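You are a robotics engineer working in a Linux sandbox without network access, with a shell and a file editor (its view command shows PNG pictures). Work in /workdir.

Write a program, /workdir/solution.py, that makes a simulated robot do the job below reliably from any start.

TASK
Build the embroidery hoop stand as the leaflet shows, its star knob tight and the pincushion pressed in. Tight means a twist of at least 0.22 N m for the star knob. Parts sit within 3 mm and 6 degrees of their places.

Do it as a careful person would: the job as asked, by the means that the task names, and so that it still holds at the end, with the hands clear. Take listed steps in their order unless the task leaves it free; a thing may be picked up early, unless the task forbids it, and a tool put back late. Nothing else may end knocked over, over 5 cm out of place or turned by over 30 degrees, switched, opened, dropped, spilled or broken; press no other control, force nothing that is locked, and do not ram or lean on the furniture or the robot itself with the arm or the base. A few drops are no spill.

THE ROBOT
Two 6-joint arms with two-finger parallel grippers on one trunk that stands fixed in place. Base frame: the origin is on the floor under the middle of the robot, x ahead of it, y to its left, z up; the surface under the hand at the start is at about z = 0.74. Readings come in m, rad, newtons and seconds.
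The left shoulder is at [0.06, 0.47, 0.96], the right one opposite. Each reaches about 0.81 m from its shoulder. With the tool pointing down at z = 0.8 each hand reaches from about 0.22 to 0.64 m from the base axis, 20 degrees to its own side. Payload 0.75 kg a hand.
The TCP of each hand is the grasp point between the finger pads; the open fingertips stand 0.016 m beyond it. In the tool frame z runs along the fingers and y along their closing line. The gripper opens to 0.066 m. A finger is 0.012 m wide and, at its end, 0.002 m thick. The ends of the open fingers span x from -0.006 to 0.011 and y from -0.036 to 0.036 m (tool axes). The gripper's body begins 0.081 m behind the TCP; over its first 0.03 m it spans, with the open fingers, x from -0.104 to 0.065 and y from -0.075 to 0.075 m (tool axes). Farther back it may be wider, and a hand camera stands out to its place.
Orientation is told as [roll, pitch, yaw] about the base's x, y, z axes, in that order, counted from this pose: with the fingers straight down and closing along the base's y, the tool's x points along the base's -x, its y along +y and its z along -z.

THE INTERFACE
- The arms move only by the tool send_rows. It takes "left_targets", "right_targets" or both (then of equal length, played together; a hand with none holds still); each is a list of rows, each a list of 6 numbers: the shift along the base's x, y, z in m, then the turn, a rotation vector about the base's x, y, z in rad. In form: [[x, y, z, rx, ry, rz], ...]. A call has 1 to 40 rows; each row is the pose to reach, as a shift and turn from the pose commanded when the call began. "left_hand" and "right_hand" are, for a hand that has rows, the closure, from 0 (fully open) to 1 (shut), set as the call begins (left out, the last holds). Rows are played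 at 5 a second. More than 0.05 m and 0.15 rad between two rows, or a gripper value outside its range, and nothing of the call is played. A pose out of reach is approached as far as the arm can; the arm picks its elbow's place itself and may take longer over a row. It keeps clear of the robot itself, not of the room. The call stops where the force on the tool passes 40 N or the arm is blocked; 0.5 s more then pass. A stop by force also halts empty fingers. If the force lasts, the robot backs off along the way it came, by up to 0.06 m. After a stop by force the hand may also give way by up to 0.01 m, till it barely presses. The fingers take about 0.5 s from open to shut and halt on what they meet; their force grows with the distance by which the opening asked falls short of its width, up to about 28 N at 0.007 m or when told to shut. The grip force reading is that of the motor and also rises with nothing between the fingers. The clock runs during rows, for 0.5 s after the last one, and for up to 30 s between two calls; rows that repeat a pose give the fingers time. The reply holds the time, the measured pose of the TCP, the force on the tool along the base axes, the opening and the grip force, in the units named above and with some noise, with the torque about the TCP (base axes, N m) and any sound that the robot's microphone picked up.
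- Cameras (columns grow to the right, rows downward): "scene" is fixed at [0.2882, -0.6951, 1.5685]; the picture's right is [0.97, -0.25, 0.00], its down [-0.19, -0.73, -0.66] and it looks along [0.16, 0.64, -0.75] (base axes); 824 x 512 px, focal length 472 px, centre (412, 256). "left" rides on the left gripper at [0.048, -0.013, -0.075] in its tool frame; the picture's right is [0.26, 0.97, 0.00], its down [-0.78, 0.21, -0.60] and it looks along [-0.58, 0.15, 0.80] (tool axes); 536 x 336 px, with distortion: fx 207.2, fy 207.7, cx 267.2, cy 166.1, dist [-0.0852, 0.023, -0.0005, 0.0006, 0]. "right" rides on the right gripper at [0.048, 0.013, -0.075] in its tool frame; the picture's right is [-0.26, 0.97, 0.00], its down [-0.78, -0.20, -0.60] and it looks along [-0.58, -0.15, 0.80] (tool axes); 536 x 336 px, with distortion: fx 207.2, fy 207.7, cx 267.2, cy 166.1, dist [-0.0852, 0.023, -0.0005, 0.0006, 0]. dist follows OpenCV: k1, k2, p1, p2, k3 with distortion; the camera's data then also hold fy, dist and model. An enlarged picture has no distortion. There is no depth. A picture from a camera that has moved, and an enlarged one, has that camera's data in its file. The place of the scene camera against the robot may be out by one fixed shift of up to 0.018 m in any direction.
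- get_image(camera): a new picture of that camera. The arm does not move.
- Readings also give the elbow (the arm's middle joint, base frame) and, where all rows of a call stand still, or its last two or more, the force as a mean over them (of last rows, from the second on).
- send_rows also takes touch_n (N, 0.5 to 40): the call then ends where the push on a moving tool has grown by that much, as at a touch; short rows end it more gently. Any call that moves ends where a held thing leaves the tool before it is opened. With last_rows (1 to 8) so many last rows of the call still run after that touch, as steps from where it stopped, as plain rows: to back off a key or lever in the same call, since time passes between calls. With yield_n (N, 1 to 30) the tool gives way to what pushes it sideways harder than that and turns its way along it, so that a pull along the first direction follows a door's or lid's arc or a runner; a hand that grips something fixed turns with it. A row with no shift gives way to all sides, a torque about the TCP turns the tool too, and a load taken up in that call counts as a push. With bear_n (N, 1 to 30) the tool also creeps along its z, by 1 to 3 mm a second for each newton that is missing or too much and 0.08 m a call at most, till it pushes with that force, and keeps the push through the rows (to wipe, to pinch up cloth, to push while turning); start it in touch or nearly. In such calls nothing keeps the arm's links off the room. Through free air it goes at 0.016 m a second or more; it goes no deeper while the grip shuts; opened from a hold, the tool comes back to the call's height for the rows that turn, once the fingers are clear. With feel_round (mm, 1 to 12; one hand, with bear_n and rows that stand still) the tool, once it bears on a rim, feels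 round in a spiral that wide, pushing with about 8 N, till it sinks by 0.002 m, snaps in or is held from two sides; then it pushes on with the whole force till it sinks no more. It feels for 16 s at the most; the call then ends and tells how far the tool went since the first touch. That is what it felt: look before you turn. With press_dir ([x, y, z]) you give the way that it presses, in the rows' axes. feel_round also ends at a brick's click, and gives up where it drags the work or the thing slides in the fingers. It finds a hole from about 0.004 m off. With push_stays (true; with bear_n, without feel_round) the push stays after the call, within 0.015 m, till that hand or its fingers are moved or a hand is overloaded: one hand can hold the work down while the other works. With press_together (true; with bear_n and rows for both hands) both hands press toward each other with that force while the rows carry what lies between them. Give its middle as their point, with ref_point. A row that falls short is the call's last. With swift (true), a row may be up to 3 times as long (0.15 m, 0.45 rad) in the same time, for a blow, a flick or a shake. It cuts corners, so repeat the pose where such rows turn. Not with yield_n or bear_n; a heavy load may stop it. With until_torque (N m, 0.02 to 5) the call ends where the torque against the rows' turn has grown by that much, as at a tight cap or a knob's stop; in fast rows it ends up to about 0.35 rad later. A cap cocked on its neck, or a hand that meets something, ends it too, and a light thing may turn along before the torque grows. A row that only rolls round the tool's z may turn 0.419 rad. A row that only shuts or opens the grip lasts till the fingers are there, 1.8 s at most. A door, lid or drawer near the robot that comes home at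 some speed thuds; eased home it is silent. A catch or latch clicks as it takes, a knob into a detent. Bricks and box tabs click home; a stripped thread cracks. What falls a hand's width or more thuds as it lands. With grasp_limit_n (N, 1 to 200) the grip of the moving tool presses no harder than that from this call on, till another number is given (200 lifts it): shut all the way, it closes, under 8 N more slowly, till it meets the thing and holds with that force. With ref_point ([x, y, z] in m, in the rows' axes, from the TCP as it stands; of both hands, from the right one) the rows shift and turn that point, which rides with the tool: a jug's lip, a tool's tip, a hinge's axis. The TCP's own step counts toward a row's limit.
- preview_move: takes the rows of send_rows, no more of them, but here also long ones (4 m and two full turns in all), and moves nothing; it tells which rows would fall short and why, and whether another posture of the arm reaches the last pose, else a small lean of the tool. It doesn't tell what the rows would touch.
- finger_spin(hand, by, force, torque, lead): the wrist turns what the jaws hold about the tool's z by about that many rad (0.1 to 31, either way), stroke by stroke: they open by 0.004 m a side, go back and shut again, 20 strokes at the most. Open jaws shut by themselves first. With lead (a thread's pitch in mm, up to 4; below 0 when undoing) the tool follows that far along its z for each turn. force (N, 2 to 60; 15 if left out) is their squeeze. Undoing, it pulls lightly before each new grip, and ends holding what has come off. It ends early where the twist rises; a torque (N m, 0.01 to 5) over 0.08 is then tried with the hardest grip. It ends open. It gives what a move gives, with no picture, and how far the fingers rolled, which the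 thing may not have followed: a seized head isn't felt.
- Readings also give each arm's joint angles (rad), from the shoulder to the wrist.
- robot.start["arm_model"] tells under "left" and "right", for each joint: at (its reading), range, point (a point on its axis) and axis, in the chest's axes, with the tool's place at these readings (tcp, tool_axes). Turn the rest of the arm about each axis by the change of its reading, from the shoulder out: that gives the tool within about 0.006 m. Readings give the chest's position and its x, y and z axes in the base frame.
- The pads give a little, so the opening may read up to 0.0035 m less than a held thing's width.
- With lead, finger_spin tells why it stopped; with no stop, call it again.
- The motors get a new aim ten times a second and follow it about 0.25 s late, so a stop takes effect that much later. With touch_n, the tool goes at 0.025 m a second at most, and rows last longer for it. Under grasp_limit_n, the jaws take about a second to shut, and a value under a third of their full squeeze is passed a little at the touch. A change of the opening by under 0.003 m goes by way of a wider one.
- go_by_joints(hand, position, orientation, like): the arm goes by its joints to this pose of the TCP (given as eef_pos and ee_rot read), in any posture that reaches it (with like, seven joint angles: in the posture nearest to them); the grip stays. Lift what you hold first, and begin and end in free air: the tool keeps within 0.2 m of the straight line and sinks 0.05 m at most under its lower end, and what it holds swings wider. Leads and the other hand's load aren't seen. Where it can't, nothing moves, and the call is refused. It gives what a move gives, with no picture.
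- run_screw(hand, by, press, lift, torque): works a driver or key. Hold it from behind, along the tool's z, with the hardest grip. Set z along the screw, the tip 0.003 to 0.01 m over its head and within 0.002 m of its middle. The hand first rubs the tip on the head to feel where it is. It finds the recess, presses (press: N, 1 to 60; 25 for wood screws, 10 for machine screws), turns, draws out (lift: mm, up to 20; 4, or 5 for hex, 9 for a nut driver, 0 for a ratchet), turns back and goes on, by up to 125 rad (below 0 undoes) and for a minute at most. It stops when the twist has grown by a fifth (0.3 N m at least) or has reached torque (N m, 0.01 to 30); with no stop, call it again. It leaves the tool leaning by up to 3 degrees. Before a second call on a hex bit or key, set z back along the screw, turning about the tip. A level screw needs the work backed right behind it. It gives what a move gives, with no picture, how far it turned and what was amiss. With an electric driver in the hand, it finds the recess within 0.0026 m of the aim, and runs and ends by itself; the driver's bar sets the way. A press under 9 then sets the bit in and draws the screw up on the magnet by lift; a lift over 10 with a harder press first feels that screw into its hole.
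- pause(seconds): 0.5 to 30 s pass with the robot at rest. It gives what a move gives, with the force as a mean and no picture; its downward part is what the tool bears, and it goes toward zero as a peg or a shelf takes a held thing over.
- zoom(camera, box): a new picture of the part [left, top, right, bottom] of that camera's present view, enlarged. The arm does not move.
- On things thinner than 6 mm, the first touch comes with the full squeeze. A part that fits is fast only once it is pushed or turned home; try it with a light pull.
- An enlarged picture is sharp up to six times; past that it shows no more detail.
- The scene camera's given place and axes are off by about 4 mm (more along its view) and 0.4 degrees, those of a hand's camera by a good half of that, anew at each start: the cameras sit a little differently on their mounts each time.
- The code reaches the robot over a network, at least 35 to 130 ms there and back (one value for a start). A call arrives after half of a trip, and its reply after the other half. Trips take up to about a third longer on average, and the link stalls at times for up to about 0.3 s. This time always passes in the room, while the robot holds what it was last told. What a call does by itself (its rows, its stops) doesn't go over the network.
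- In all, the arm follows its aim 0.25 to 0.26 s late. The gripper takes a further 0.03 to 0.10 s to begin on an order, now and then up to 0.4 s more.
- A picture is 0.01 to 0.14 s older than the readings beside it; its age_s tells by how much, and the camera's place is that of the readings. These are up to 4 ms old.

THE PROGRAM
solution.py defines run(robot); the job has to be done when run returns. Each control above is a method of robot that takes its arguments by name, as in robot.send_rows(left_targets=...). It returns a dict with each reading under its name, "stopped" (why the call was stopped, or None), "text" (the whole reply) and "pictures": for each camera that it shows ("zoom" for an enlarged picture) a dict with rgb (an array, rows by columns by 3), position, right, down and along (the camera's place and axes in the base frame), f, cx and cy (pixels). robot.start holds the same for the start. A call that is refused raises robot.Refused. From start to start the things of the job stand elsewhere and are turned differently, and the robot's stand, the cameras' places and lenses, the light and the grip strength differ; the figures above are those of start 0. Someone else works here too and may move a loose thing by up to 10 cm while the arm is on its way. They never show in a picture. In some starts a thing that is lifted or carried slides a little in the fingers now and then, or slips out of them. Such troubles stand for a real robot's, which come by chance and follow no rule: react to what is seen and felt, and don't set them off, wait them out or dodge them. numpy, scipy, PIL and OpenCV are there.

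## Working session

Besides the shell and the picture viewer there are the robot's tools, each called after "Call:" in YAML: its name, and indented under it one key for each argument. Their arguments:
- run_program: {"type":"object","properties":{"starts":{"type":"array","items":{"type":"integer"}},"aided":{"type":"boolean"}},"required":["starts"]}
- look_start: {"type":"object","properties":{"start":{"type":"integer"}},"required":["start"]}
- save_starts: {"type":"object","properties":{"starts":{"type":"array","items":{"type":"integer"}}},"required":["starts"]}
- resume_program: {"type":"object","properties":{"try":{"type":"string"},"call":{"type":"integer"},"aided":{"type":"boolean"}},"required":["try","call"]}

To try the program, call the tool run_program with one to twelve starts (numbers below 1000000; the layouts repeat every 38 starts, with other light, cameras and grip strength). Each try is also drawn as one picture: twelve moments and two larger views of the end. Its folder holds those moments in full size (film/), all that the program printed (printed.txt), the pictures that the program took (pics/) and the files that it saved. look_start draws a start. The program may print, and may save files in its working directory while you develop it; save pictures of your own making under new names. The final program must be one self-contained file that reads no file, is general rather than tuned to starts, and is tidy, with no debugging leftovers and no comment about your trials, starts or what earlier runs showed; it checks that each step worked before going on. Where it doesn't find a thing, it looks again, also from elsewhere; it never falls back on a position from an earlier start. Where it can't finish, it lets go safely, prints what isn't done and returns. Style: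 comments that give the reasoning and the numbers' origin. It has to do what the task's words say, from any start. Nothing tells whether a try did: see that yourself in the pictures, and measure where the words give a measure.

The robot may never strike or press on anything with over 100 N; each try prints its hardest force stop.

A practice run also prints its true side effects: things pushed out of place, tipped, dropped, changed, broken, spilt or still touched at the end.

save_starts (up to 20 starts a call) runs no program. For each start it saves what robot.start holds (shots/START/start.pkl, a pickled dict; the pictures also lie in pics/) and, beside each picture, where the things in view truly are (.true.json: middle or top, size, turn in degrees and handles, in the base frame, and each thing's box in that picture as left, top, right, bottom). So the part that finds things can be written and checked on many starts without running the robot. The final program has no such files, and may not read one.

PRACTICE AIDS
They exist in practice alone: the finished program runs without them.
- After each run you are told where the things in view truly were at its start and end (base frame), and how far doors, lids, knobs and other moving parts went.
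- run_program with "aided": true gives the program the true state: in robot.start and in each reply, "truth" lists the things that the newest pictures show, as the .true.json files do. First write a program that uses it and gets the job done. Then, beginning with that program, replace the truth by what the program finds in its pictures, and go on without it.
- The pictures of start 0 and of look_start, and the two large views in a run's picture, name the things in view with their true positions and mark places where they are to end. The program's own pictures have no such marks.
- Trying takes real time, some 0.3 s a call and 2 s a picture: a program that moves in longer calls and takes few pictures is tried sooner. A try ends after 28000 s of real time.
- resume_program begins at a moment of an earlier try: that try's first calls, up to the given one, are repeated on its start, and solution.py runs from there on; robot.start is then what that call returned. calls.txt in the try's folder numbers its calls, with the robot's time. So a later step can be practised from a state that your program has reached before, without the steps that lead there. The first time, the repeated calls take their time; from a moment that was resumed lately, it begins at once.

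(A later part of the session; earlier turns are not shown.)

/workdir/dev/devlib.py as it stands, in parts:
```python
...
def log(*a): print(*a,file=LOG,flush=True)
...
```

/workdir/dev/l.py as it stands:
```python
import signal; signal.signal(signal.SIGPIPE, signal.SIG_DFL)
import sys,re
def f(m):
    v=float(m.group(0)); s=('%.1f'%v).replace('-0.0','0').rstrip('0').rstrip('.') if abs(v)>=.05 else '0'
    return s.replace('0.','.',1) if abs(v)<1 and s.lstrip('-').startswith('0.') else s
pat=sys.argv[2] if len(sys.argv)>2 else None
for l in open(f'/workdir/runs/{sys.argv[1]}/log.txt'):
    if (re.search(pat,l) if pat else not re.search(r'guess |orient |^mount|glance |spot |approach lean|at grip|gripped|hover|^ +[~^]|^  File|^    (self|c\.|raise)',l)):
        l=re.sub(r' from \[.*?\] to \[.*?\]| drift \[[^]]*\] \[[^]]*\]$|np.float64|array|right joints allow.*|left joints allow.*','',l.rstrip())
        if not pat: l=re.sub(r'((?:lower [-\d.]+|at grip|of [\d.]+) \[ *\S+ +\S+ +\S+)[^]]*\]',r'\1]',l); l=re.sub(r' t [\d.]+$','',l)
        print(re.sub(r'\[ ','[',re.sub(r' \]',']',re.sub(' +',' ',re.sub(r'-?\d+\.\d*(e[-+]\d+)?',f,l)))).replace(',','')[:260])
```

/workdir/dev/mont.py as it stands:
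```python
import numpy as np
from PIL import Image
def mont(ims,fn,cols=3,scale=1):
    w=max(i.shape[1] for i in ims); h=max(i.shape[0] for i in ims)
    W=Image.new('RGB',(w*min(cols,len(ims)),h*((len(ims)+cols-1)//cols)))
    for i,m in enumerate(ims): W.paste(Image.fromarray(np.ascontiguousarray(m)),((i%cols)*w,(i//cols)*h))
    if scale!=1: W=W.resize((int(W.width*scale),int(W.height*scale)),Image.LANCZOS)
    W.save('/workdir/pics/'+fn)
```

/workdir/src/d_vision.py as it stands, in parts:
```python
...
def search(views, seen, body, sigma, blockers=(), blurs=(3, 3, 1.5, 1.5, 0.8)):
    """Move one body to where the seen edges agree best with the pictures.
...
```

View /workdir/pics/a.png

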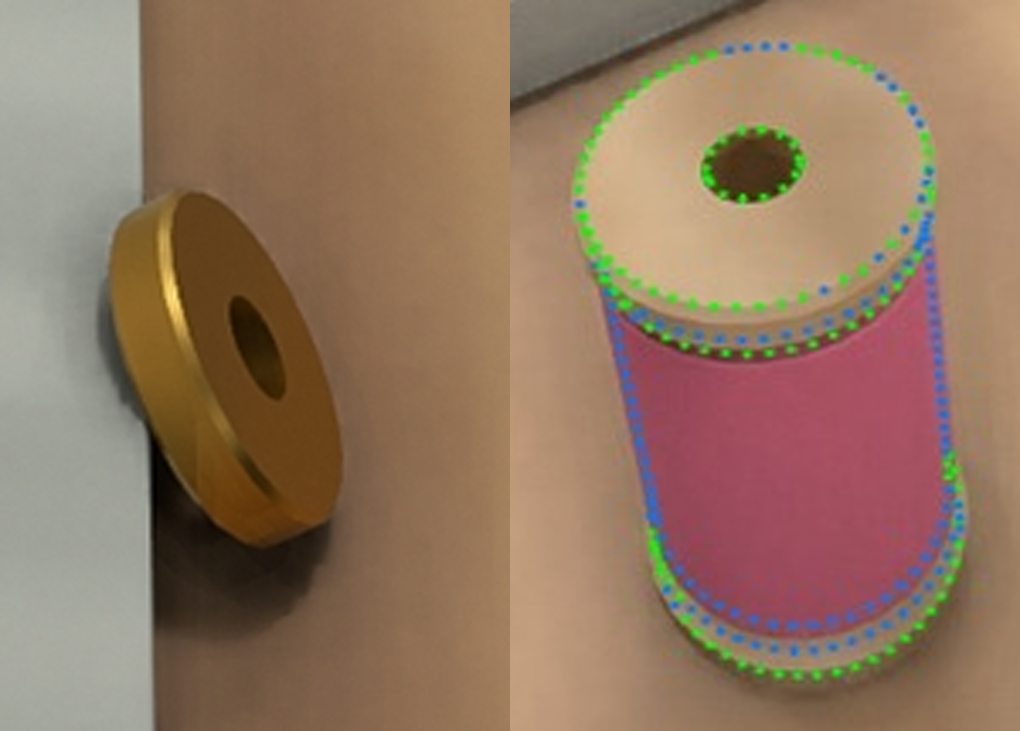

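```bash
cd /workdir; cat src/d_vision.py
```

```text
# ---------------------------------------------------------------- fitting shapes to pictures

FAINT = 0.02  # grain and noise have slopes of about 0.01 a pixel, real edges of 0.03 and more


def camera_pose(picture):
    axes = np.column_stack([picture["right"], picture["down"], picture["along"]])
    u, _, vt = np.linalg.svd(axes)
    return pose(u @ vt, picture["position"])


def sample(image, uv):
    """Bilinear values at (rows, columns, 2) places; pixel centres lie at half numbers."""
    uv = (uv - 0.5).astype(np.float32)
    return cv2.remap(image, uv[..., 0], uv[..., 1], cv2.INTER_LINEAR, borderMode=cv2.BORDER_CONSTANT)


class View:
    """An enlarged (so undistorted) picture and the camera body that took it."""

    # Log brightness and two log colour ratios. The ratios count more, as shadows
    # and wood grain hardly change them.
    CHANNELS = np.array([[1 / 3, 1 / 3, 1 / 3], [1.3, -1.3, 0], [0, 1.0, -1.0]], np.float32)

    def __init__(self, picture, camera):
        self.rgb, self.camera = picture["rgb"], camera
        self.f, self.c = picture["f"], np.array([picture["cx"], picture["cy"]])
        self.size = np.array(self.rgb.shape[1::-1])
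        self.image = cv2.transform(np.log(self.rgb.astype(np.float32) + 30), self.CHANNELS)
        self.covered = np.zeros(self.rgb.shape[:2], np.uint8)  # where the robot is in the way
        self._fields = []

    @functools.lru_cache(12)
    def slopes(self, level):
        """The picture's gradient across and down, at 1 / 2**level of its size."""
        w, h = self.size >> level
        image = cv2.resize(self.image[:h << level, :w << level], (w, h), interpolation=cv2.INTER_AREA)
        image = cv2.GaussianBlur(image, (0, 0), 0.6 if level else 0.9)
        return [cv2.Sobel(image, -1, dx, 1 - dx, scale=1 / 8) for dx in (1, 0)]

    def field(self, level):
        """Edge directions (as doubled angles), smeared over about 2**level pixels."""
        if not self._fields:
            gx, gy = self.slopes(0)
            power = (gx * gx + gy * gy).sum(2, keepdims=True)
            doubled = np.dstack([(gx * gx - gy * gy).sum(2), 2 * (gx * gy).sum(2)])
            self._fields.append(doubled * power / (power ** 2 + FAINT ** 4))
            self._fields[0][self.covered > 0] = 0
        while len(self._fields) <= level:
            w, h = self.size >> len(self._fields)
            blurred = cv2.GaussianBlur(self._fields[-1], (0, 0), 1.4)[:2 * h, :2 * w]
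            self._fields.append(1.6 * cv2.resize(blurred, (w, h), interpolation=cv2.INTER_AREA))
        return self._fields[level]

    def agreement(self, uv, normal, blur):
        """How well edges with these normals agree with the picture within blur pixels of uv."""
        level = int(np.clip(np.log2(blur) + 0.5, 0, 5))
        found = sample(self.field(level), uv / 2 ** level)
        nx, ny = normal[..., 0], normal[..., 1]
        return np.clip(found[..., 0] * (nx * nx - ny * ny) + found[..., 1] * 2 * nx * ny, -0.3, 1)

    @property
    def eye(self):
        return self.camera.T[:3, 3]

    def project(self, P):
        Q = carry(inverse(self.camera.T), P)
        depth = np.maximum(Q[..., 2], 1 * MM)
        return self.c + self.f * Q[..., :2] / depth[..., None], depth

    def holds(self, uv):
        inside = np.clip(uv, 3, self.size - 3)
        return (uv == inside).all(-1) & (self.covered[inside[..., 1].astype(int), inside[..., 0].astype(int)] == 0)

    def cover(self, points):
        """Disregard the part of the picture that the points span."""
        uv, depth = self.project(points)
        uv = uv[depth > 5 * MM].clip(-1e4, 1e4).astype(np.int32)
        if len(uv) > 2:
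            outline = cv2.convexHull(uv)
            cv2.fillConvexPoly(self.covered, outline, 1)
            cv2.polylines(self.covered, [outline], True, 1, 14)


def hidden_from(eye, P, blockers):
    hidden = np.zeros(len(P), bool)
    sights = unit(P - eye)
    for body in blockers:
        back = inverse(body.T)
        to_body = body.centre - eye
        near = to_body @ to_body - (sights @ to_body) ** 2 < (body.shape.radius + body.margin) ** 2
        live = np.flatnonzero(near & ~hidden)
        if len(live):
            hidden[live] = body.shape.hides(carry(back, P[live]), carry(back, eye), body.margin)
    return hidden


class Trace:
    """The visible edge points of one body in one view, and the edges found near them."""

    def __init__(self, view, body, blockers):
        self.view, self.body = view, body
        T = body.T
        eye = carry(inverse(T), view.eye)
        edges = body.shape.edges(eye)
        edges = edges[view.holds(view.project(carry(T, edges[:, :3]))[0])]
        starts = edges[:, :3] + 0.2 * MM * edges[:, 6:9]
        blockers = [b for b in blockers if b is not body and b is not view.camera.parent]
        self.edges = edges[~body.shape.hides(starts, eye) & ~hidden_from(view.eye, carry(T, starts), blockers)]
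        self.locate()

    def locate(self):
        view, T = self.view, self.body.T
        self.uv, depth = view.project(carry(T, self.edges[:, :3]))
        along = view.project(carry(T, self.edges[:, :3] + 0.1 * MM * self.edges[:, 3:6]))[0] - self.uv
        self.normal = unit(along)[:, ::-1] * [1, -1]
        self.scale = view.f / depth
        # Points closer together than 6 px tell nothing new, and inner creases
        # are fainter and less sharply placed than outlines.
        spacing = length(along) * self.body.shape.spacing / (0.1 * MM)
        self.share = np.minimum(spacing / 6, 1) * np.where(self.edges[:, 9] > 0, 1, 0.4)

    def look(self, reach):
        """Find the edges in the picture within reach (m) across each point."""
        view = self.view
        self.locate()
        self.reach = np.maximum(reach * self.scale, 2.5)
        level = int(np.clip(np.log2(np.median(self.reach) / 5), 0, 3))
        n = min(int(self.reach.max()) >> level, 16) + 2
        steps = np.arange(-n, n + 1)
        places = self.uv[:, None] / 2 ** level + steps[:, None] * self.normal[:, None]
        gx, gy = (sample(g, places) for g in view.slopes(level))
        nx, ny = self.normal.T[..., None, None]
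        slope = length(gx * nx + gy * ny)
        before, here, after = slope[:, :-2], slope[:, 1:-1], slope[:, 2:]
        clear = np.maximum(here - 1.2 * length(gx * ny - gy * nx)[:, 1:-1], 0)
        peak = (here > before) & (here >= after)
        # Sharpening leaves faint echoes beside a strong edge.
        floor = np.maximum(FAINT, 0.35 * clear.max(1, keepdims=True))
        self.strength = peak * clear ** 2 / (clear ** 2 + floor ** 2)
        fine = 0.5 * (after - before) / np.maximum(2 * here - before - after, 1e-9)
        self.offset = (steps[1:-1] + np.clip(fine, -0.5, 0.5)) * 2 ** level

    def match(self, tightness):
        """Points in the room, their distance (px) from the likeliest edge, and its credit."""
        P = carry(self.body.T, self.edges[:, :3])
        moved = ((self.view.project(P)[0] - self.uv) * self.normal).sum(1)
        gap = self.offset - moved[:, None]
        width = np.maximum(self.reach * tightness, 1 + self.body.shape.rough * self.scale)[:, None]
        credit = self.strength * np.exp(-0.5 * (gap / width) ** 2)
        best = np.arange(len(P)), credit.argmax(1)
        return P, gap[best], credit[best]

    def pull(self, P):
        """How a shift of each point in the room moves it across its edge (px per m)."""
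        C = self.view.camera.T
        Q = carry(inverse(C), P)
        inward = -(self.normal * Q[:, :2]).sum(1) / Q[:, 2]
        return (np.c_[self.normal, inward] * (self.view.f / Q[:, 2:])) @ C[:3, :3].T


def spread(shift, tilt, yaw=None, height=None):
    """Standard deviations (mm, degrees) of a pose as a twist."""
    return np.r_[np.array([shift, shift, shift if height is None else height]) * MM,
                 np.array([tilt, tilt, tilt if yaw is None else yaw]) * DEG]


def lying(shift, yaw):
    """The spread of something that can only slide on what it lies on."""
    return spread(shift, 0.03, yaw, 0.05)


class Fit:
    """Moves the free bodies until the seen bodies' edges lie on those in the pictures.

    free maps each body that may move (a part, a hand, a camera) to the spread of
    its pose, in its parent's axes; reaches are the search widths (mm), coarse to
    fine. Afterwards support() tells how well each body was borne out.
    """

    def __init__(self, views, seen, free, blockers=(), reaches=(5, 2.5, 1.2, 0.6), priors=None):
        self.free = free
        self.priors = {body: body.local for body in free} | (priors or {})
        self.slot = {body: list(range(6 * i, 6 * i + 6)) for i, body in enumerate(free)}
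        for i, reach in enumerate(reaches):
            if i == 0 or i == len(reaches) - 2:
                traces = [Trace(view, body, blockers) for view in views for body in seen]
                self.traces = [trace for trace in traces if len(trace.edges) > 3]
            for trace in self.traces:
                trace.look(reach * MM)
            for tightness in (0.7, 0.45, 0.3) if free else ():
                self._step(tightness)

    def _step(self, tightness):
        stiffness = 1 / np.concatenate(list(self.free.values())) ** 2
        self.information = np.diag(stiffness)
        drive = stiffness * np.concatenate([twist_between(b.local, self.priors[b]) for b in self.free])
        for trace in self.traces:
            P, gap, credit = trace.match(tightness)
            pull = trace.pull(P)
            columns, J = [], [np.zeros((len(P), 0))]
            seen, seeing = trace.body.chain(), trace.view.camera.chain()
            for body in self.free:
                sign = (body in seen) - (body in seeing)
                if sign:
                    axes = sign * (body.parent.T[:3, :3] if body.parent else np.eye(3))
                    columns += self.slot[body]
                    J += [pull @ axes, np.cross(P - body.T[:3, 3], pull) @ axes]
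            J = np.hstack(J)
            # An edge is good to 0.4 px and a model to 0.1 mm, and neighbours err alike,
            # so about six points count as one measurement.
            variance = 6 * (0.4 ** 2 + (0.1 * MM * trace.scale) ** 2 + (0.15 * trace.reach * tightness) ** 2)
            weight = trace.share * credit / variance
            self.information[np.ix_(columns, columns)] += J.T @ (J * weight[:, None])
            drive[columns] += J.T @ (gap * weight)
        step = np.linalg.solve(self.information, drive)
        for body in self.free:
            body.local = nudged(body.local, step[self.slot[body]])

    def support(self, *bodies, view=None):
        """(share of the bodies' visible edges that was found, how many points are visible)."""
        found = total = 0.0
        for trace in self.traces:
            if trace.body in bodies and view in (None, trace.view):
                found += trace.share @ trace.match(0.6)[2]
                total += trace.share.sum()
        return found / max(total, 1.0), total

    def covariance(self, body):
        return np.linalg.inv(self.information)[np.ix_(self.slot[body], self.slot[body])]


def search(views, seen, body, sigma, blockers=(), blurs=(3, 3, 1.5, 1.5, 0.8)):
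    """Move one body to where the seen edges agree best with the pictures.

    Fit only finds the nearest agreement; this tries poses all over the spread
    sigma and breeds the best of them, looking ever more sharply (blurs, mm).
    """
    axes = body.parent.T[:3, :3] if body.parent else np.eye(3)
    groups = []
    for view, other in itertools.product(views, seen):
        sign = (body in other.chain()) - (body in view.camera.chain())
        trace = Trace(view, other, blockers) if sign else None
        if trace and len(trace.edges) > 3:
            every = len(trace.edges) // 120 + 1
            P = carry(other.T, trace.edges[::every, :3])
            motions = [np.broadcast_to(a, P.shape) for a in axes.T] + [np.cross(a, P - body.T[:3, 3]) for a in axes.T]
            uv = trace.uv[::every]
            J = np.array([(view.project(P + sign * 1e-5 * m)[0] - uv).ravel() * 1e5 for m in motions])
            groups.append((view, uv, J, trace.normal[::every], trace.share[::every] * every, np.median(trace.scale)))
    if not groups:
        return
    total = sum(group[4].sum() for group in groups)
    rng = np.random.default_rng(0)
    tries = rng.normal(size=(2500, 6)) * rng.uniform(0, 1.3, (2500, 1))
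    for blur in blurs:
        merit = sum(view.agreement(uv + (tries * sigma @ J).reshape(len(tries), -1, 2), normal, blur * MM * scale)
                    @ share for view, uv, J, normal, share, scale in groups) / total
        best = tries[np.argsort(0.003 * (tries ** 2).sum(1) - merit)[:40]]
        a, b, c = rng.integers(len(best), size=(3, 800))
        size = rng.uniform(0, 0.6, (800, 1))
        tries = np.vstack([best, best[a] + size * (best[b] - best[c] + 0.15 * blur * rng.normal(size=(800, 6)))])
    body.local = nudged(body.local, best[0] * sigma)
```

```bash
cd /workdir; python - <<'E'
import re,glob,collections
import numpy as np
G=collections.defaultdict(list); W=collections.defaultdict(list); GR=collections.defaultdict(list); Gd=[]
for f in glob.glob('runs/02[13]_start*/log.txt'):
    cur=None
    for l in open(f):
        m=re.search(r'== (carry ([a-z ]+) cost|press|tighten|drag|shove)',l)
        if m: cur=m.group(2) or m.group(1)
        m=re.search(r'glance ([a-z ]+) \[(.*?)\]',l)
        if m:
            v=list(map(float,m.group(2).split())); G[m.group(1)+('' if v[1]==v[3] else '*')].append(round(v[2]))
        m=re.search(r'watch.*sup \[(.*?)\]',l)
        if m: v=list(map(float,m.group(1).split())); W[cur].append(round(50*(v[0]+v[1]))); Gd.append(round(50*(v[2]+v[3])))
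        m=re.search(r'gripped ([\d.]+) of',l)
        if m: GR[cur].append(float(m.group(1)))
for k,v in G.items(): print('glance',k,len(v),sorted(v)[:7],np.median(v))
for k,v in W.items(): print('watch',k,len(v),sorted(v)[:7],np.median(v),'grip',np.percentile(GR[k],[0,50,100]))
print(sorted(Gd)[:10],np.median(Gd))
E
grep -n "plain" src/b_shape.py; sed -n 1,120p src/b_shape.py
```

```text
glance dark arm 25 [64, 66, 73, 77, 79, 79, 79] 82.0
glance base 32 [69, 70, 75, 75, 77, 77, 77] 80.0
glance spool 19 [45, 45, 47, 51, 53, 58, 64] 66.0
glance pincushion 19 [1, 27, 32, 34, 43, 69, 71] 75.0
glance pincushion* 16 [68, 70, 71, 74, 74, 75, 76] 76.5
glance column 30 [64, 65, 67, 67, 67, 68, 69] 73.0
glance pale arm 20 [63, 77, 79, 79, 79, 80, 80] 81.5
glance washer 15 [73, 75, 75, 75, 75, 76, 76] 77.0
glance knob 24 [49, 50, 52, 64, 65, 71, 72] 75.5
glance knob* 116 [50, 51, 51, 52, 52, 53, 53] 63.0
glance leg 20 [74, 77, 77, 77, 77, 78, 78] 79.0
glance inner hoop 6 [13, 78, 78, 79, 80, 82] 78.5
glance outer hoop 6 [74, 76, 82, 84, 84, 84] 83.0
glance pale arm* 22 [18, 26, 32, 34, 38, 39, 41] 47.5
watch spool 64 [64, 64, 64, 64, 64, 64, 64] 68.0 grip [24.4 25.1 25.7]
watch pincushion 60 [38, 40, 42, 42, 54, 59, 61] 70.5 grip [38.  38.4 39. ]
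watch press 16 [62, 64, 65, 66, 67, 68, 68] 68.0 grip [38.2 38.5 38.8]
watch column 70 [34, 35, 36, 38, 73, 73, 73] 76.0 grip [38.8 39.9 40.9]
watch dark arm 70 [72, 72, 73, 73, 73, 73, 73] 77.0 grip [30.5 30.9 31.2]
watch pale arm 91 [71, 72, 72, 72, 72, 72, 72] 76.0 grip [30.4 30.8 31.1]
watch washer 57 [70, 70, 71, 71, 72, 72, 72] 76.0 grip [25.6 26.2 26.9]
watch knob 55 [32, 44, 50, 50, 52, 52, 53] 60.0 grip [35.7 36.6 37.2]
watch tighten 5 [44, 46, 51, 56, 70] 51.0 grip [35.5 36.3 37.1]
watch leg 81 [57, 62, 62, 64, 66, 66, 66] 71.0 grip [12.1  12.45 12.7 ]
watch inner hoop 20 [72, 73, 74, 74, 74, 74, 74] 75.5 grip [5.5 6.2 6.6]
watch outer hoop 20 [60, 64, 66, 66, 72, 72, 72] 73.5 grip [5.1 5.3 5.5]
[57, 61, 62, 63, 63, 64, 64, 64, 64, 64] 74.0
176:        self.plain = 0.56  # true matches bear out 0.6 to 0.8 of the edges, false ones up to 0.5
# ---------------------------------------------------------------- shapes

class Shape:
    """A solid made of convex pieces (given in mm), with points along its edges.

    The distance function tells what hides what and what would touch what; the
    edge points are what is looked for in the pictures.
    """

    def __init__(self, spacing, rough=0.0):
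        self.rough = rough * MM  # how far its real outline strays
        self.spacing = spacing * MM
        self.solids, self.holes, self.paints = [], [], []
        self._sharp, self._round, self._skin = [], [np.zeros((0, 12))], []

    def _between(self, a, b):
        n = max(1, int(length(b - a) / self.spacing + 0.47))
        return a + (b - a) * ((np.arange(n) + 0.5) / n)[:, None]

    def _add(self, distance, paint):
        if paint is None:
            self.holes.append(distance)
        else:
            self.solids.append(distance)
            self.paints.append(paint)
        return self

    def hull(self, corners, paint):
        """The convex hull of the corners; without a paint it is cut away."""
        corners = np.asarray(corners, float) * MM
        hull = ConvexHull(corners)
        planes = hull.equations
        for i, (face, neighbours) in enumerate(zip(hull.simplices, hull.neighbors)):
            for k, j in enumerate(neighbours):
                if i < j and planes[i, :3] @ planes[j, :3] < 0.99:
                    a, b = corners[np.delete(face, k)]
                    self._sharp += [np.r_[p, unit(b - a)] for p in self._between(a, b)]
        planes = np.unique(planes.round(9), axis=0)
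        return self._add(lambda P: (planes[:, :3] @ P.T + planes[:, 3:]).max(0), paint)

    def box(self, x, y, z, paint):
        return self.hull(list(itertools.product(x, y, z)), paint)

    def lathe(self, profile, paint, at=(0, 0), lobes=0.0, smooth=False):
        """A convex, anticlockwise (radius, height) profile turned about a vertical axis.

        lobes is the depth of a five-fold wave in the radius; a smooth profile
        has no corners to be seen.
        """
        profile, lobes = np.asarray(profile, float) * MM, lobes * MM
        centre = np.r_[at, 0] * MM
        ends = np.roll(profile, -1, 0)
        normals = unit(ends - profile)[:, ::-1] * [1, -1]
        real = (profile[:, 0] > 0) | (ends[:, 0] > 0)

        def ring(r, z, angle):
            wave = lobes * np.cos(5 * angle)
            along = (r + wave)[:, None] * heading(angle + np.pi / 2) \
                - (5 * lobes * np.sin(5 * angle))[:, None] * heading(angle)
            return centre + (r + wave)[:, None] * heading(angle) + z * EZ, unit(along)

        # A curved face shows an edge only where it turns away from the eye. Keep
        # the seams between its facets, with the normals to either side.
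        for k in np.flatnonzero(profile[:, 0] > 0):
            angles = np.linspace(0, 2 * np.pi, max(14, int(2 * np.pi * profile[k, 0] / self.spacing)), endpoint=False)
            if smooth:
                sides = [nr * heading(angles) + nz * EZ for nr, nz in normals[[k - 1, k]]]
                self._round.append(np.hstack([*ring(*profile[k], angles), *sides]))
            else:
                self._sharp += list(np.hstack(ring(*profile[k], angles)))
        seams = np.arange(72) * 5 * DEG
        for a, b in zip(profile[real], ends[real]):
            dr, dz = unit(b - a)
            for r, z in self._between(a, b) if abs(dz) > 1e-6 else []:
                sides = [unit(np.cross(ring(r, z, angle)[1], dr * heading(angle) + dz * EZ))
                         for angle in (seams - 2.5 * DEG, seams + 2.5 * DEG)]
                self._round.append(np.hstack([ring(r, z, seams)[0], dr * heading(seams) + dz * EZ, *sides]))
        normals, offsets = normals[real], (normals * profile).sum(1)[real, None]

        def distance(P):
            x, y = P[:, 0] - centre[0], P[:, 1] - centre[1]
            r = np.sqrt(x * x + y * y) - (lobes * np.cos(5 * np.arctan2(y, x)) if lobes else 0)
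            return (normals[:, :1] * r + normals[:, 1:] * P[:, 2] - offsets).max(0)

        return self._add(distance, paint)

    def rod(self, r, z0, z1, paint, at=(0, 0), bore=0.0, bevel=(0, 0)):
        """A cylinder or tube, with bevels at its lower and upper outer edge."""
        low = [(r - bevel[0], z0), (r, z0 + bevel[0])] if bevel[0] else [(r, z0)]
        high = [(r, z1 - bevel[1]), (r - bevel[1], z1)] if bevel[1] else [(r, z1)]
        return self.lathe([(bore, z0)] + low + high + [(bore, z1)], paint, at)

    def distance(self, P):
        """Signed distance of points from the surface (a lower bound near corners)."""
        d = np.min([solid(P) for solid in self.solids], 0)
        for hole in self.holes:
            d = np.maximum(d, -hole(P))
        return d

    def done(self):
        """Drop the edges that are buried or cut away, by probing all round each."""
        sharp = np.array(self._sharp)
        P, along = sharp[:, :3], sharp[:, 3:]
        u = unit(np.cross(along, [0.31, 0.52, 0.79]))
        angle = (np.arange(24) + 0.5) * 15 * DEG
        probes = np.cos(angle)[:, None, None] * u + np.sin(angle)[:, None, None] * np.cross(along, u)
        free = self.distance((P + 0.15 * MM * probes).reshape(-1, 3)).reshape(24, -1) > 0
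        count = free.sum(0)
        keep = (count > 2) & (count < 22) & (np.abs(count - 12) > 1)
        self.sharp = np.hstack([P, along, unit((probes * free[..., None]).sum(0))])[keep]
        seams = np.vstack(self._round)
        out = unit(seams[:, 6:9] + seams[:, 9:])
        keep = (self.distance(seams[:, :3] + 0.1 * MM * out) > 0) \
            & (self.distance(seams[:, :3] - 0.1 * MM * out) < 0)
        self.seams = np.hstack([seams[:, :6], out, seams[:, 6:]])[keep]
        points = np.vstack([self.sharp[:, :3], self.seams[:, :3]])
        self.low, self.high = points.min(0), points.max(0)
        self.centre = (self.low + self.high) / 2
        self.radius = length(points - self.centre).max()
        points = points[np.argsort(-length(points - self.centre))]  # so that thinning keeps the corners
```

```bash
cd /workdir; cat dev/v.py; grep -E "glance knob|== tighten|watch" runs/023_start17/log.txt | cut -c1-70 | sed -n '/== tighten/,$p' | head -18; grep -B6 "knob is not seen" runs/023_start1/log.txt | cut -c1-170
```

```text
import sys,numpy as np
from PIL import Image
from mont import mont
ims=[]
for a in sys.argv[1:]:
    if '_' in a: run=a
    else: ims.append(np.array(Image.open(f'/workdir/runs/{run}/v{int(a):03d}.jpg')))
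mont(ims,'a.png',1 if ims[0].shape[1]>600 else 2)
== tighten 0.1897122527717435 left height 7.4 call 289 t 537.9
v45   glance knob [ 69.46 366.97  59.6   59.71] drift [ 0.05 -0.01 -0.
== tighten 0.150807948417333 left height 6.3 call 302 t 576.4
v46   glance knob [ 69.33 360.77  59.15  60.2 ] drift [-0.13 -0.08 -0.
== tighten 0.1702789911168265 left height 5.2 call 315 t 613.3
v47   glance knob [ 67.21 363.76  52.56  69.64] drift [-0.02 -0.05 -0.
== tighten 0.16232483452104893 left height 4.1 call 327 t 647.5
v48   glance knob [ 69.41 352.53  60.06  59.42] drift [-0.06 -0.07 -0.
== tighten 0.16893258445100567 left height 3.1 call 339 t 682.8
v49   glance knob [ 69.61 366.02  59.11  58.75] drift [ 0.24 -0.02 -0.
== tighten 0.15649398731785708 left height 2.0 call 356 t 722.0
v50   glance knob [ 67.71 374.11  54.02  68.4 ] drift [ 0.18  0.19 -0.
== tighten 0.13634665694334325 left height 0.9 call 368 t 756.4
v51   glance knob [ 69.03 364.98  59.18  58.93] drift [ 0.07  0.15 -0.
== tighten 0.1478627777933504 left height 0.0 call 381 t 793.8
v52   glance knob [ 70.33 363.22  61.04  57.81] drift [ 0.03  0.08  0.
v53   watch WIDE off [-0.05  0.49 -0.85  1.79 -0.12  0.01] sup [0.47 0
v55   watch WIDE off [-4.56  1.32 41.87 -0.23  0.   -0.  ] sup [0.76 0
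v42   watch WIDE off [-1.87  0.33 14.71 -0.85 -0.36 -0.  ] sup [0.53 0.64 0.75 0.77] slid 0.3 drift [1.91 1.02 2.84] [-0.22 -0.31  0.33]
     hover [ 0.16 -0.38  9.74] F [-0.2, 1.0, -1.3] w 37.2 t 542.1
v43   watch  off [ 0.05 -0.64  9.31 -2.81 -0.09 -0.  ] sup [0.42 0.47 0.75 0.78] slid 0.2 drift [2.1  1.06 2.95] [-0.42 -0.3   0.33]
       approach lean 0.05 after 1
     peck 4.4 [-0.4  -0.87 -0.01] F [1.0, -0.3, -0.7] w 37.2 t 547.5
v44   watch  off [-0.56 -3.23 -0.48 -0.61  0.99  0.  ] sup [0.41 0.22 0.77 0.77] slid 0.2 drift [2.2  1.03 2.82] [-0.56 -0.28  0.58]
TROUBLE the knob is not seen where it should be t 547.5
```

```bash
cd /workdir; python dev/v.py 023_start1 43 44 023_start17 53; cp pics/a.png pics/b.png; python dev/v.py 023_start17 47 50
```

```text
(no output)
```

View /workdir/pics/b.png

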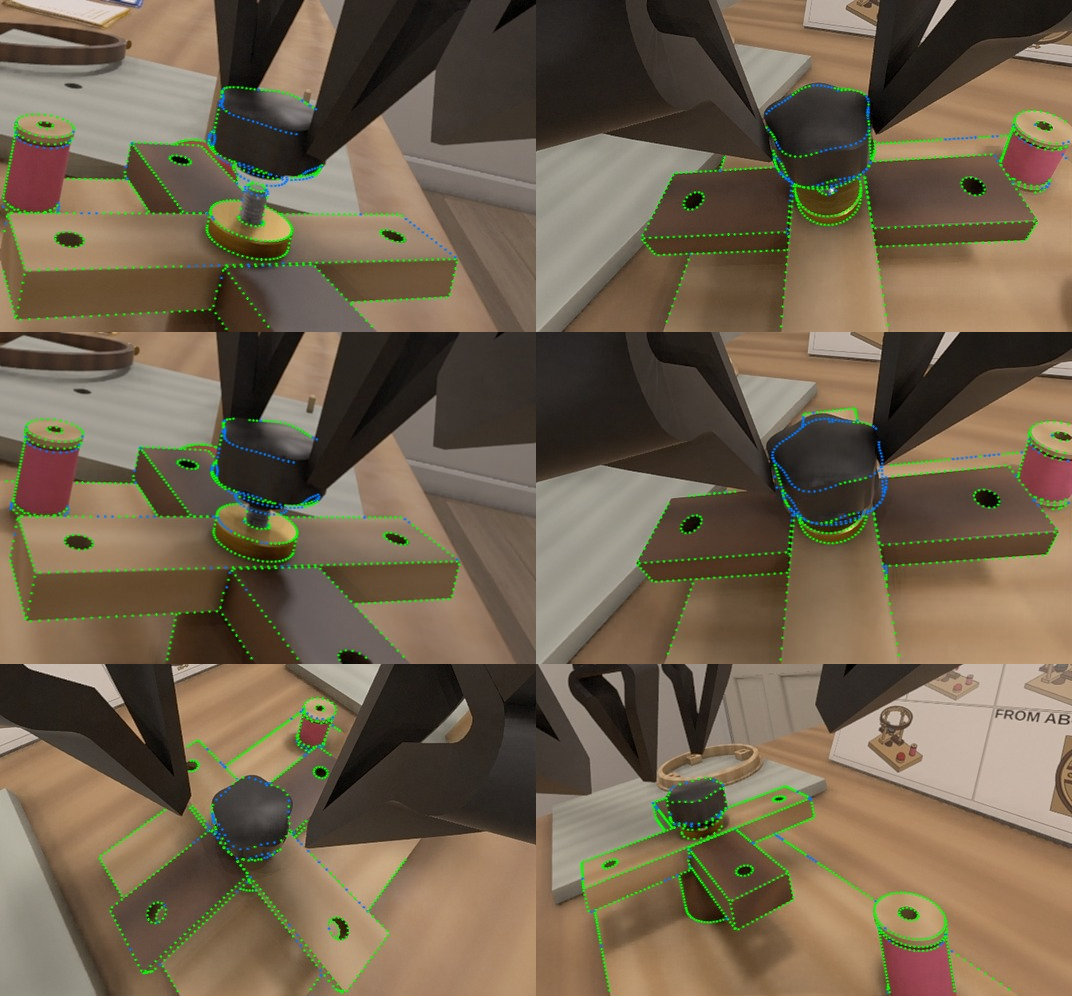

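```bash
cd /workdir; ls runs/023_start1/pics | awk -F_ '$1>=266 && $1<=320' | grep png | tr '\n' ' '; python - <<'E'
import cv2,glob,numpy as np
fs=[f for f in sorted(glob.glob('runs/023_start1/pics/*_zoom.png')) if 267<=int(f.split('/')[-1][:3])<=292]
print(fs)
def g(f,y0,y1,x0,x1):
    a=cv2.imread(f)[::-1,::-1]; a=(255*(a/255.)**.5).astype('uint8')
    return cv2.resize(a[y0:y1,x0:x1],(500,500),interpolation=cv2.INTER_CUBIC)
cv2.imwrite('pics/a.png',np.vstack([np.hstack([g(fs[0],40,300,140,400),g(fs[3],70,230,185,345)]),np.hstack([g(fs[4],65,225,205,365),g(fs[6],65,225,205,365)])]))
E
```

```text
268_zoom.png 269_zoom.png 272_zoom.png 273_zoom.png 278_zoom.png 279_zoom.png 281_zoom.png 288_zoom.png 289_zoom.png 291_zoom.png 292_zoom.png 296_zoom.png 297_zoom.png 302_zoom.png 303_zoom.png 306_zoom.png 315_zoom.png 316_zoom.png 318_zoom.png 319_zoom.png ['runs/023_start1/pics/268_zoom.png', 'runs/023_start1/pics/269_zoom.png', 'runs/023_start1/pics/272_zoom.png', 'runs/023_start1/pics/273_zoom.png', 'runs/023_start1/pics/278_zoom.png', 'runs/023_start1/pics/279_zoom.png', 'runs/023_start1/pics/281_zoom.png', 'runs/023_start1/pics/288_zoom.png', 'runs/023_start1/pics/289_zoom.png', 'runs/023_start1/pics/291_zoom.png', 'runs/023_start1/pics/292_zoom.png']
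```

View /workdir/pics/a.png

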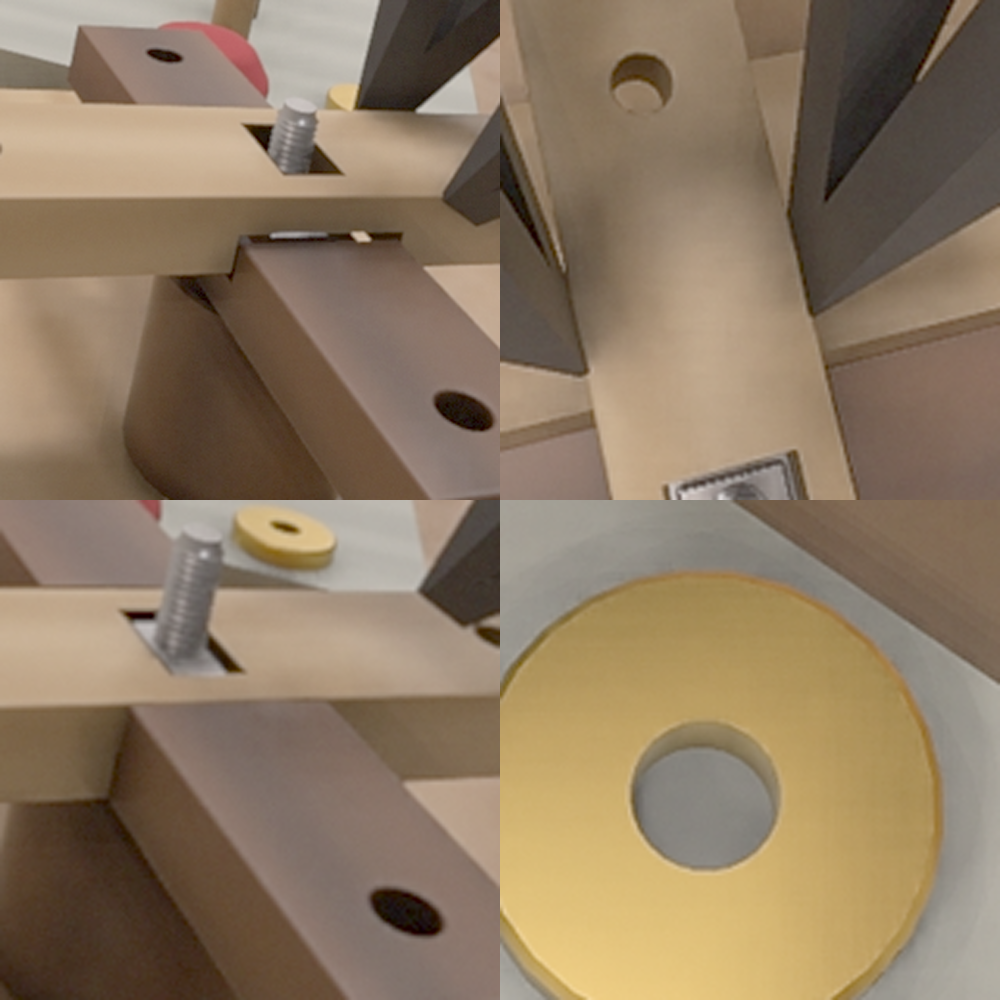

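```bash
cd /workdir; cat > dev/raw.py <<'E'
import cv2,glob,numpy as np,functools,json
@functools.cache
def thumbs(run):
    fs=sorted(glob.glob(f'/workdir/runs/{run}/pics/*_zoom.png'))
    return fs,np.array([cv2.resize(255*(cv2.imread(f)/255.)**.7,(27,17),interpolation=cv2.INTER_AREA) for f in fs])
def raw(run,v):
    """raw picture files of an overlay"""
    fs,T=thumbs(run); m=cv2.imread(f'/workdir/runs/{run}/v{v:03d}.jpg'); out=[]
    for y in range(0,m.shape[0],332):
        for x in range(0,m.shape[1],536):
            t=cv2.resize(m[y:y+332,x:x+536],(27,17),interpolation=cv2.INTER_AREA)
            if t.max()>5: out.append(fs[np.minimum(np.abs(T-t).mean((1,2,3)),np.abs(T-t[::-1,::-1]).mean((1,2,3))).argmin()])
    return out
E
cd dev; python - <<'E'
from raw import *
fs=raw('023_start1',43)+raw('023_start1',44); print(fs)
def g(f,y0,y1,x0,x1):
    a=cv2.imread(f)[::-1,::-1]; a=(255*(a/255.)**.5).astype('uint8')
    return cv2.resize(a[y0:y1,x0:x1],(500,500),interpolation=cv2.INTER_CUBIC)
f2=raw('023_start17',53)
cv2.imwrite('../pics/a.png',np.vstack([np.hstack([g(fs[0],70,220,195,345),g(fs[3],70,220,215,365)]),np.hstack([g(f2[0],95,215,190,310),g(f2[1],100,190,115,205)])]))
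E
```

```text
['/workdir/runs/023_start1/pics/318_zoom.png', '/workdir/runs/023_start1/pics/319_zoom.png', '/workdir/runs/023_start1/pics/322_zoom.png', '/workdir/runs/023_start1/pics/323_zoom.png']
```

View /workdir/pics/a.png

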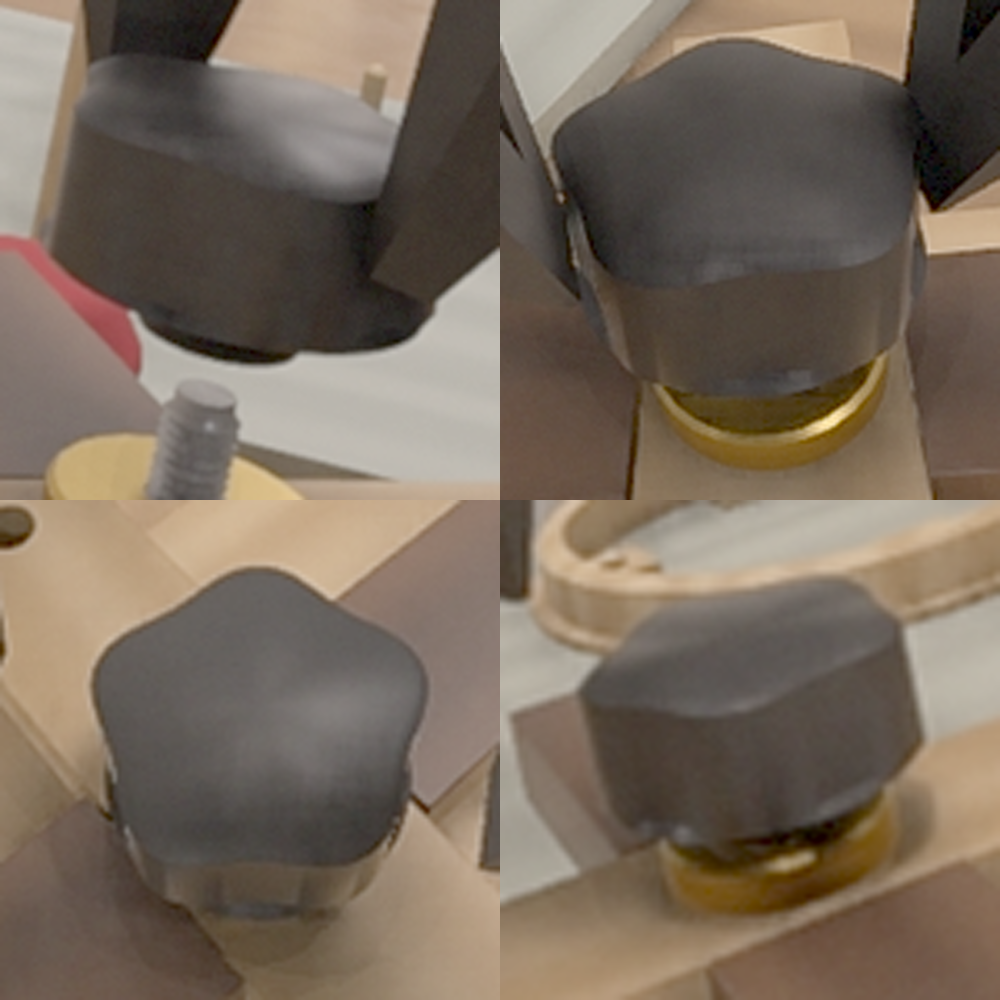

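```bash
cd /workdir; python dev/l.py 023_start0 . | awk '/== carry pale/{n++} n==1' | grep -v "orient\|guess" | cut -c1-170; grep "== carry pale" runs/023_start0/log.txt | cut -c1-120; grep -h -o "LOW [a-z ]* [0-9]*/[0-9]*" runs/023_*/log.txt | awk '{split($NF,a,"/"); if(a[1]<42) print}' | sort | uniq -c | tr '\n' ';'; echo; python dev/l.py 023_start2 . | awk '/== press/{n++} /== carry column/{if(n)exit} n>=1' | cut -c1-150; grep "inner hoop" runs/023_start0/log.txt | grep "carry\|look_for" | cut -c1-130; grep "knob" runs/023_start12/log.txt | grep "carry\|look_for\|glance" | head -7| cut -c1-150
```

```text
== carry pale arm cost 1.9 left tilt 20 gates call 215 t 433.2
v29 glance pale arm [84.6 138.5 84.6 138.5] drift [.2 -.4 -.4 0 0 0] moved [-.3 .5 .5 -.5 -.1 -.2]
 approach lean .8 after 0
 at grip [-.4 -.4 -.4 .5 -.4 .3] open 54
 gripped 31 of 32 [-.3 -.6 -.3 .5 -.4 .3] t 446.5
 TOLD 
TROUBLE the pale arm has slipped out of the fingers t 454.4
 look_for pale arm [.4 .4 .9] .1 5 (([400.7 381.2 762.8]) (.8) (.3))
 look_for pale arm [.4 .4 .8] .1 5 (([400.5 380.9 762.9]) (.7) (.3))
== carry pale arm cost 1.9 left tilt 20 from [0.38 0.39 0.75] to [0.43 0.06 0.8 ] gates call 215 t 433.2
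v31== carry pale arm cost 0.7 left tilt 10 from [0.4  0.38 0.76] to [0.43 0.06 0.8 ] gates call 263 t 529.3
      1 LOW knob 31/83;      1 LOW knob 34/92;      2 LOW knob 37/182;      1 LOW knob 38/173;      1 LOW knob 38/184;      1 LOW knob 41/77;
== press 20 .1 right tilt 0 call 132 t 270
v15 glance pincushion [64.1 303.7 68.1 49] drift [-.2 .1 -.5 -.2 0 0] moved [.4 -.3 0 0 0 .2]
 approach lean .4 after 0
 at grip [.3 .1 -.3 -.3 .4 -.2] open 61
 gripped 38.7 of 39.5 [.4 0 -.2 -.3 .4 -.2] t 286.9
 spot 3.2 [-.3 .1 .1]
 push 20 [-1.7 -1.3 18.7] None [389.2 -168.8 786.4]
 TOLD 
 pulled [.4 .4 5.7] [.9 .8 -2.2]
v16 watch WIDE off [1.6 -1 5.9 -3.9 -.9 0] sup [.6 .8 .7 .7] slid .3
 base .2 .3
== press 27 .1 right tilt 0 call 147 t 298.9
v17 glance pincushion [76 165.9 74.9 40.8] drift [-.2 .2 -.5 -.1 0 0] moved [.4 -.4 0 0 0 .3]
 approach lean .2 after 0
 at grip [.5 .4 1.3 -.1 -.1 0] open 62
 gripped 38.4 of 39.5 [.6 .7 1.4 -.1 -.1 0] t 315.2
 spot 3.4 [-.3 .1 .1]
 TOLD 
 push 27 [-1 -.6 21.6] None [389.6 -175.8 786.6]
 pulled [-.4 -.9 1.3] [2.7 3.3 -5.4]
v18 watch WIDE off [.2 -.5 -.5 -.8 -.5 0] sup [.5 .7 .8 .8] slid 1.2
 base .7 1.1
== carry inner hoop cost 0.2 left tilt 0 from [0.6  0.36 0.76] to [0.42 0.06 0.88] gates call 542 t 1129.6
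  look_for inner hoop [0.6  0.36 0.76] 0.11094751385929034 5 (array([565.53, 276.54, 764.02]), np.float64(0.8066580882398281), np.
  look_for inner hoop [0.57 0.28 0.76] 0.11094751385929034 5 (array([565.56, 276.08, 764.26]), np.float64(0.7678978433624497), np.
v80== carry inner hoop cost 0.2 left tilt 0 from [0.57 0.28 0.76] to [0.42 0.06 0.88] gates call 580 t 1208.6
  look_for knob [ 0.3  -0.33  0.76] 0.052462019490553506 5 (array([ 295.97, -328.35,  759.7 ]), np.float64(0.5547807965518196), np.float64(89.28127711
== carry knob cost 14.8 right tilt 80 from [ 0.31 -0.33  0.76] to [0.38 0.01 0.83] gates call 261 t 457.4
v41   glance knob [ 52.49 158.72  52.49 158.72] drift [-0.55  0.17 -1.24  0.    0.07 -0.01] moved [ 0.8  -0.25  1.91  1.   -0.49  1.39]
  look_for knob [ 0.3  -0.33  0.76] 0.052462019490553506 5 (array([ 295.91, -328.03,  759.16]), np.float64(0.5465089504208912), np.float64(88.62205392
v42== carry knob cost 14.5 right tilt 80 from [ 0.31 -0.33  0.76] to [0.38 0.01 0.83] gates call 285 t 509.1
v43   glance knob [ 49.82 151.6   49.82 151.6 ] drift [-0.28  0.14 -0.17  0.07  0.04 -0.  ] moved [ 0.48 -0.23  0.3  -5.86 -1.7   0.34]
v48   glance knob [ 71.94 432.81  62.66  59.61] drift [-0.15 -0.07 -0.86 -0.02 -0.08  0.02] moved [ 0.3   0.11  0.04  0.    0.04 -0.25]
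```

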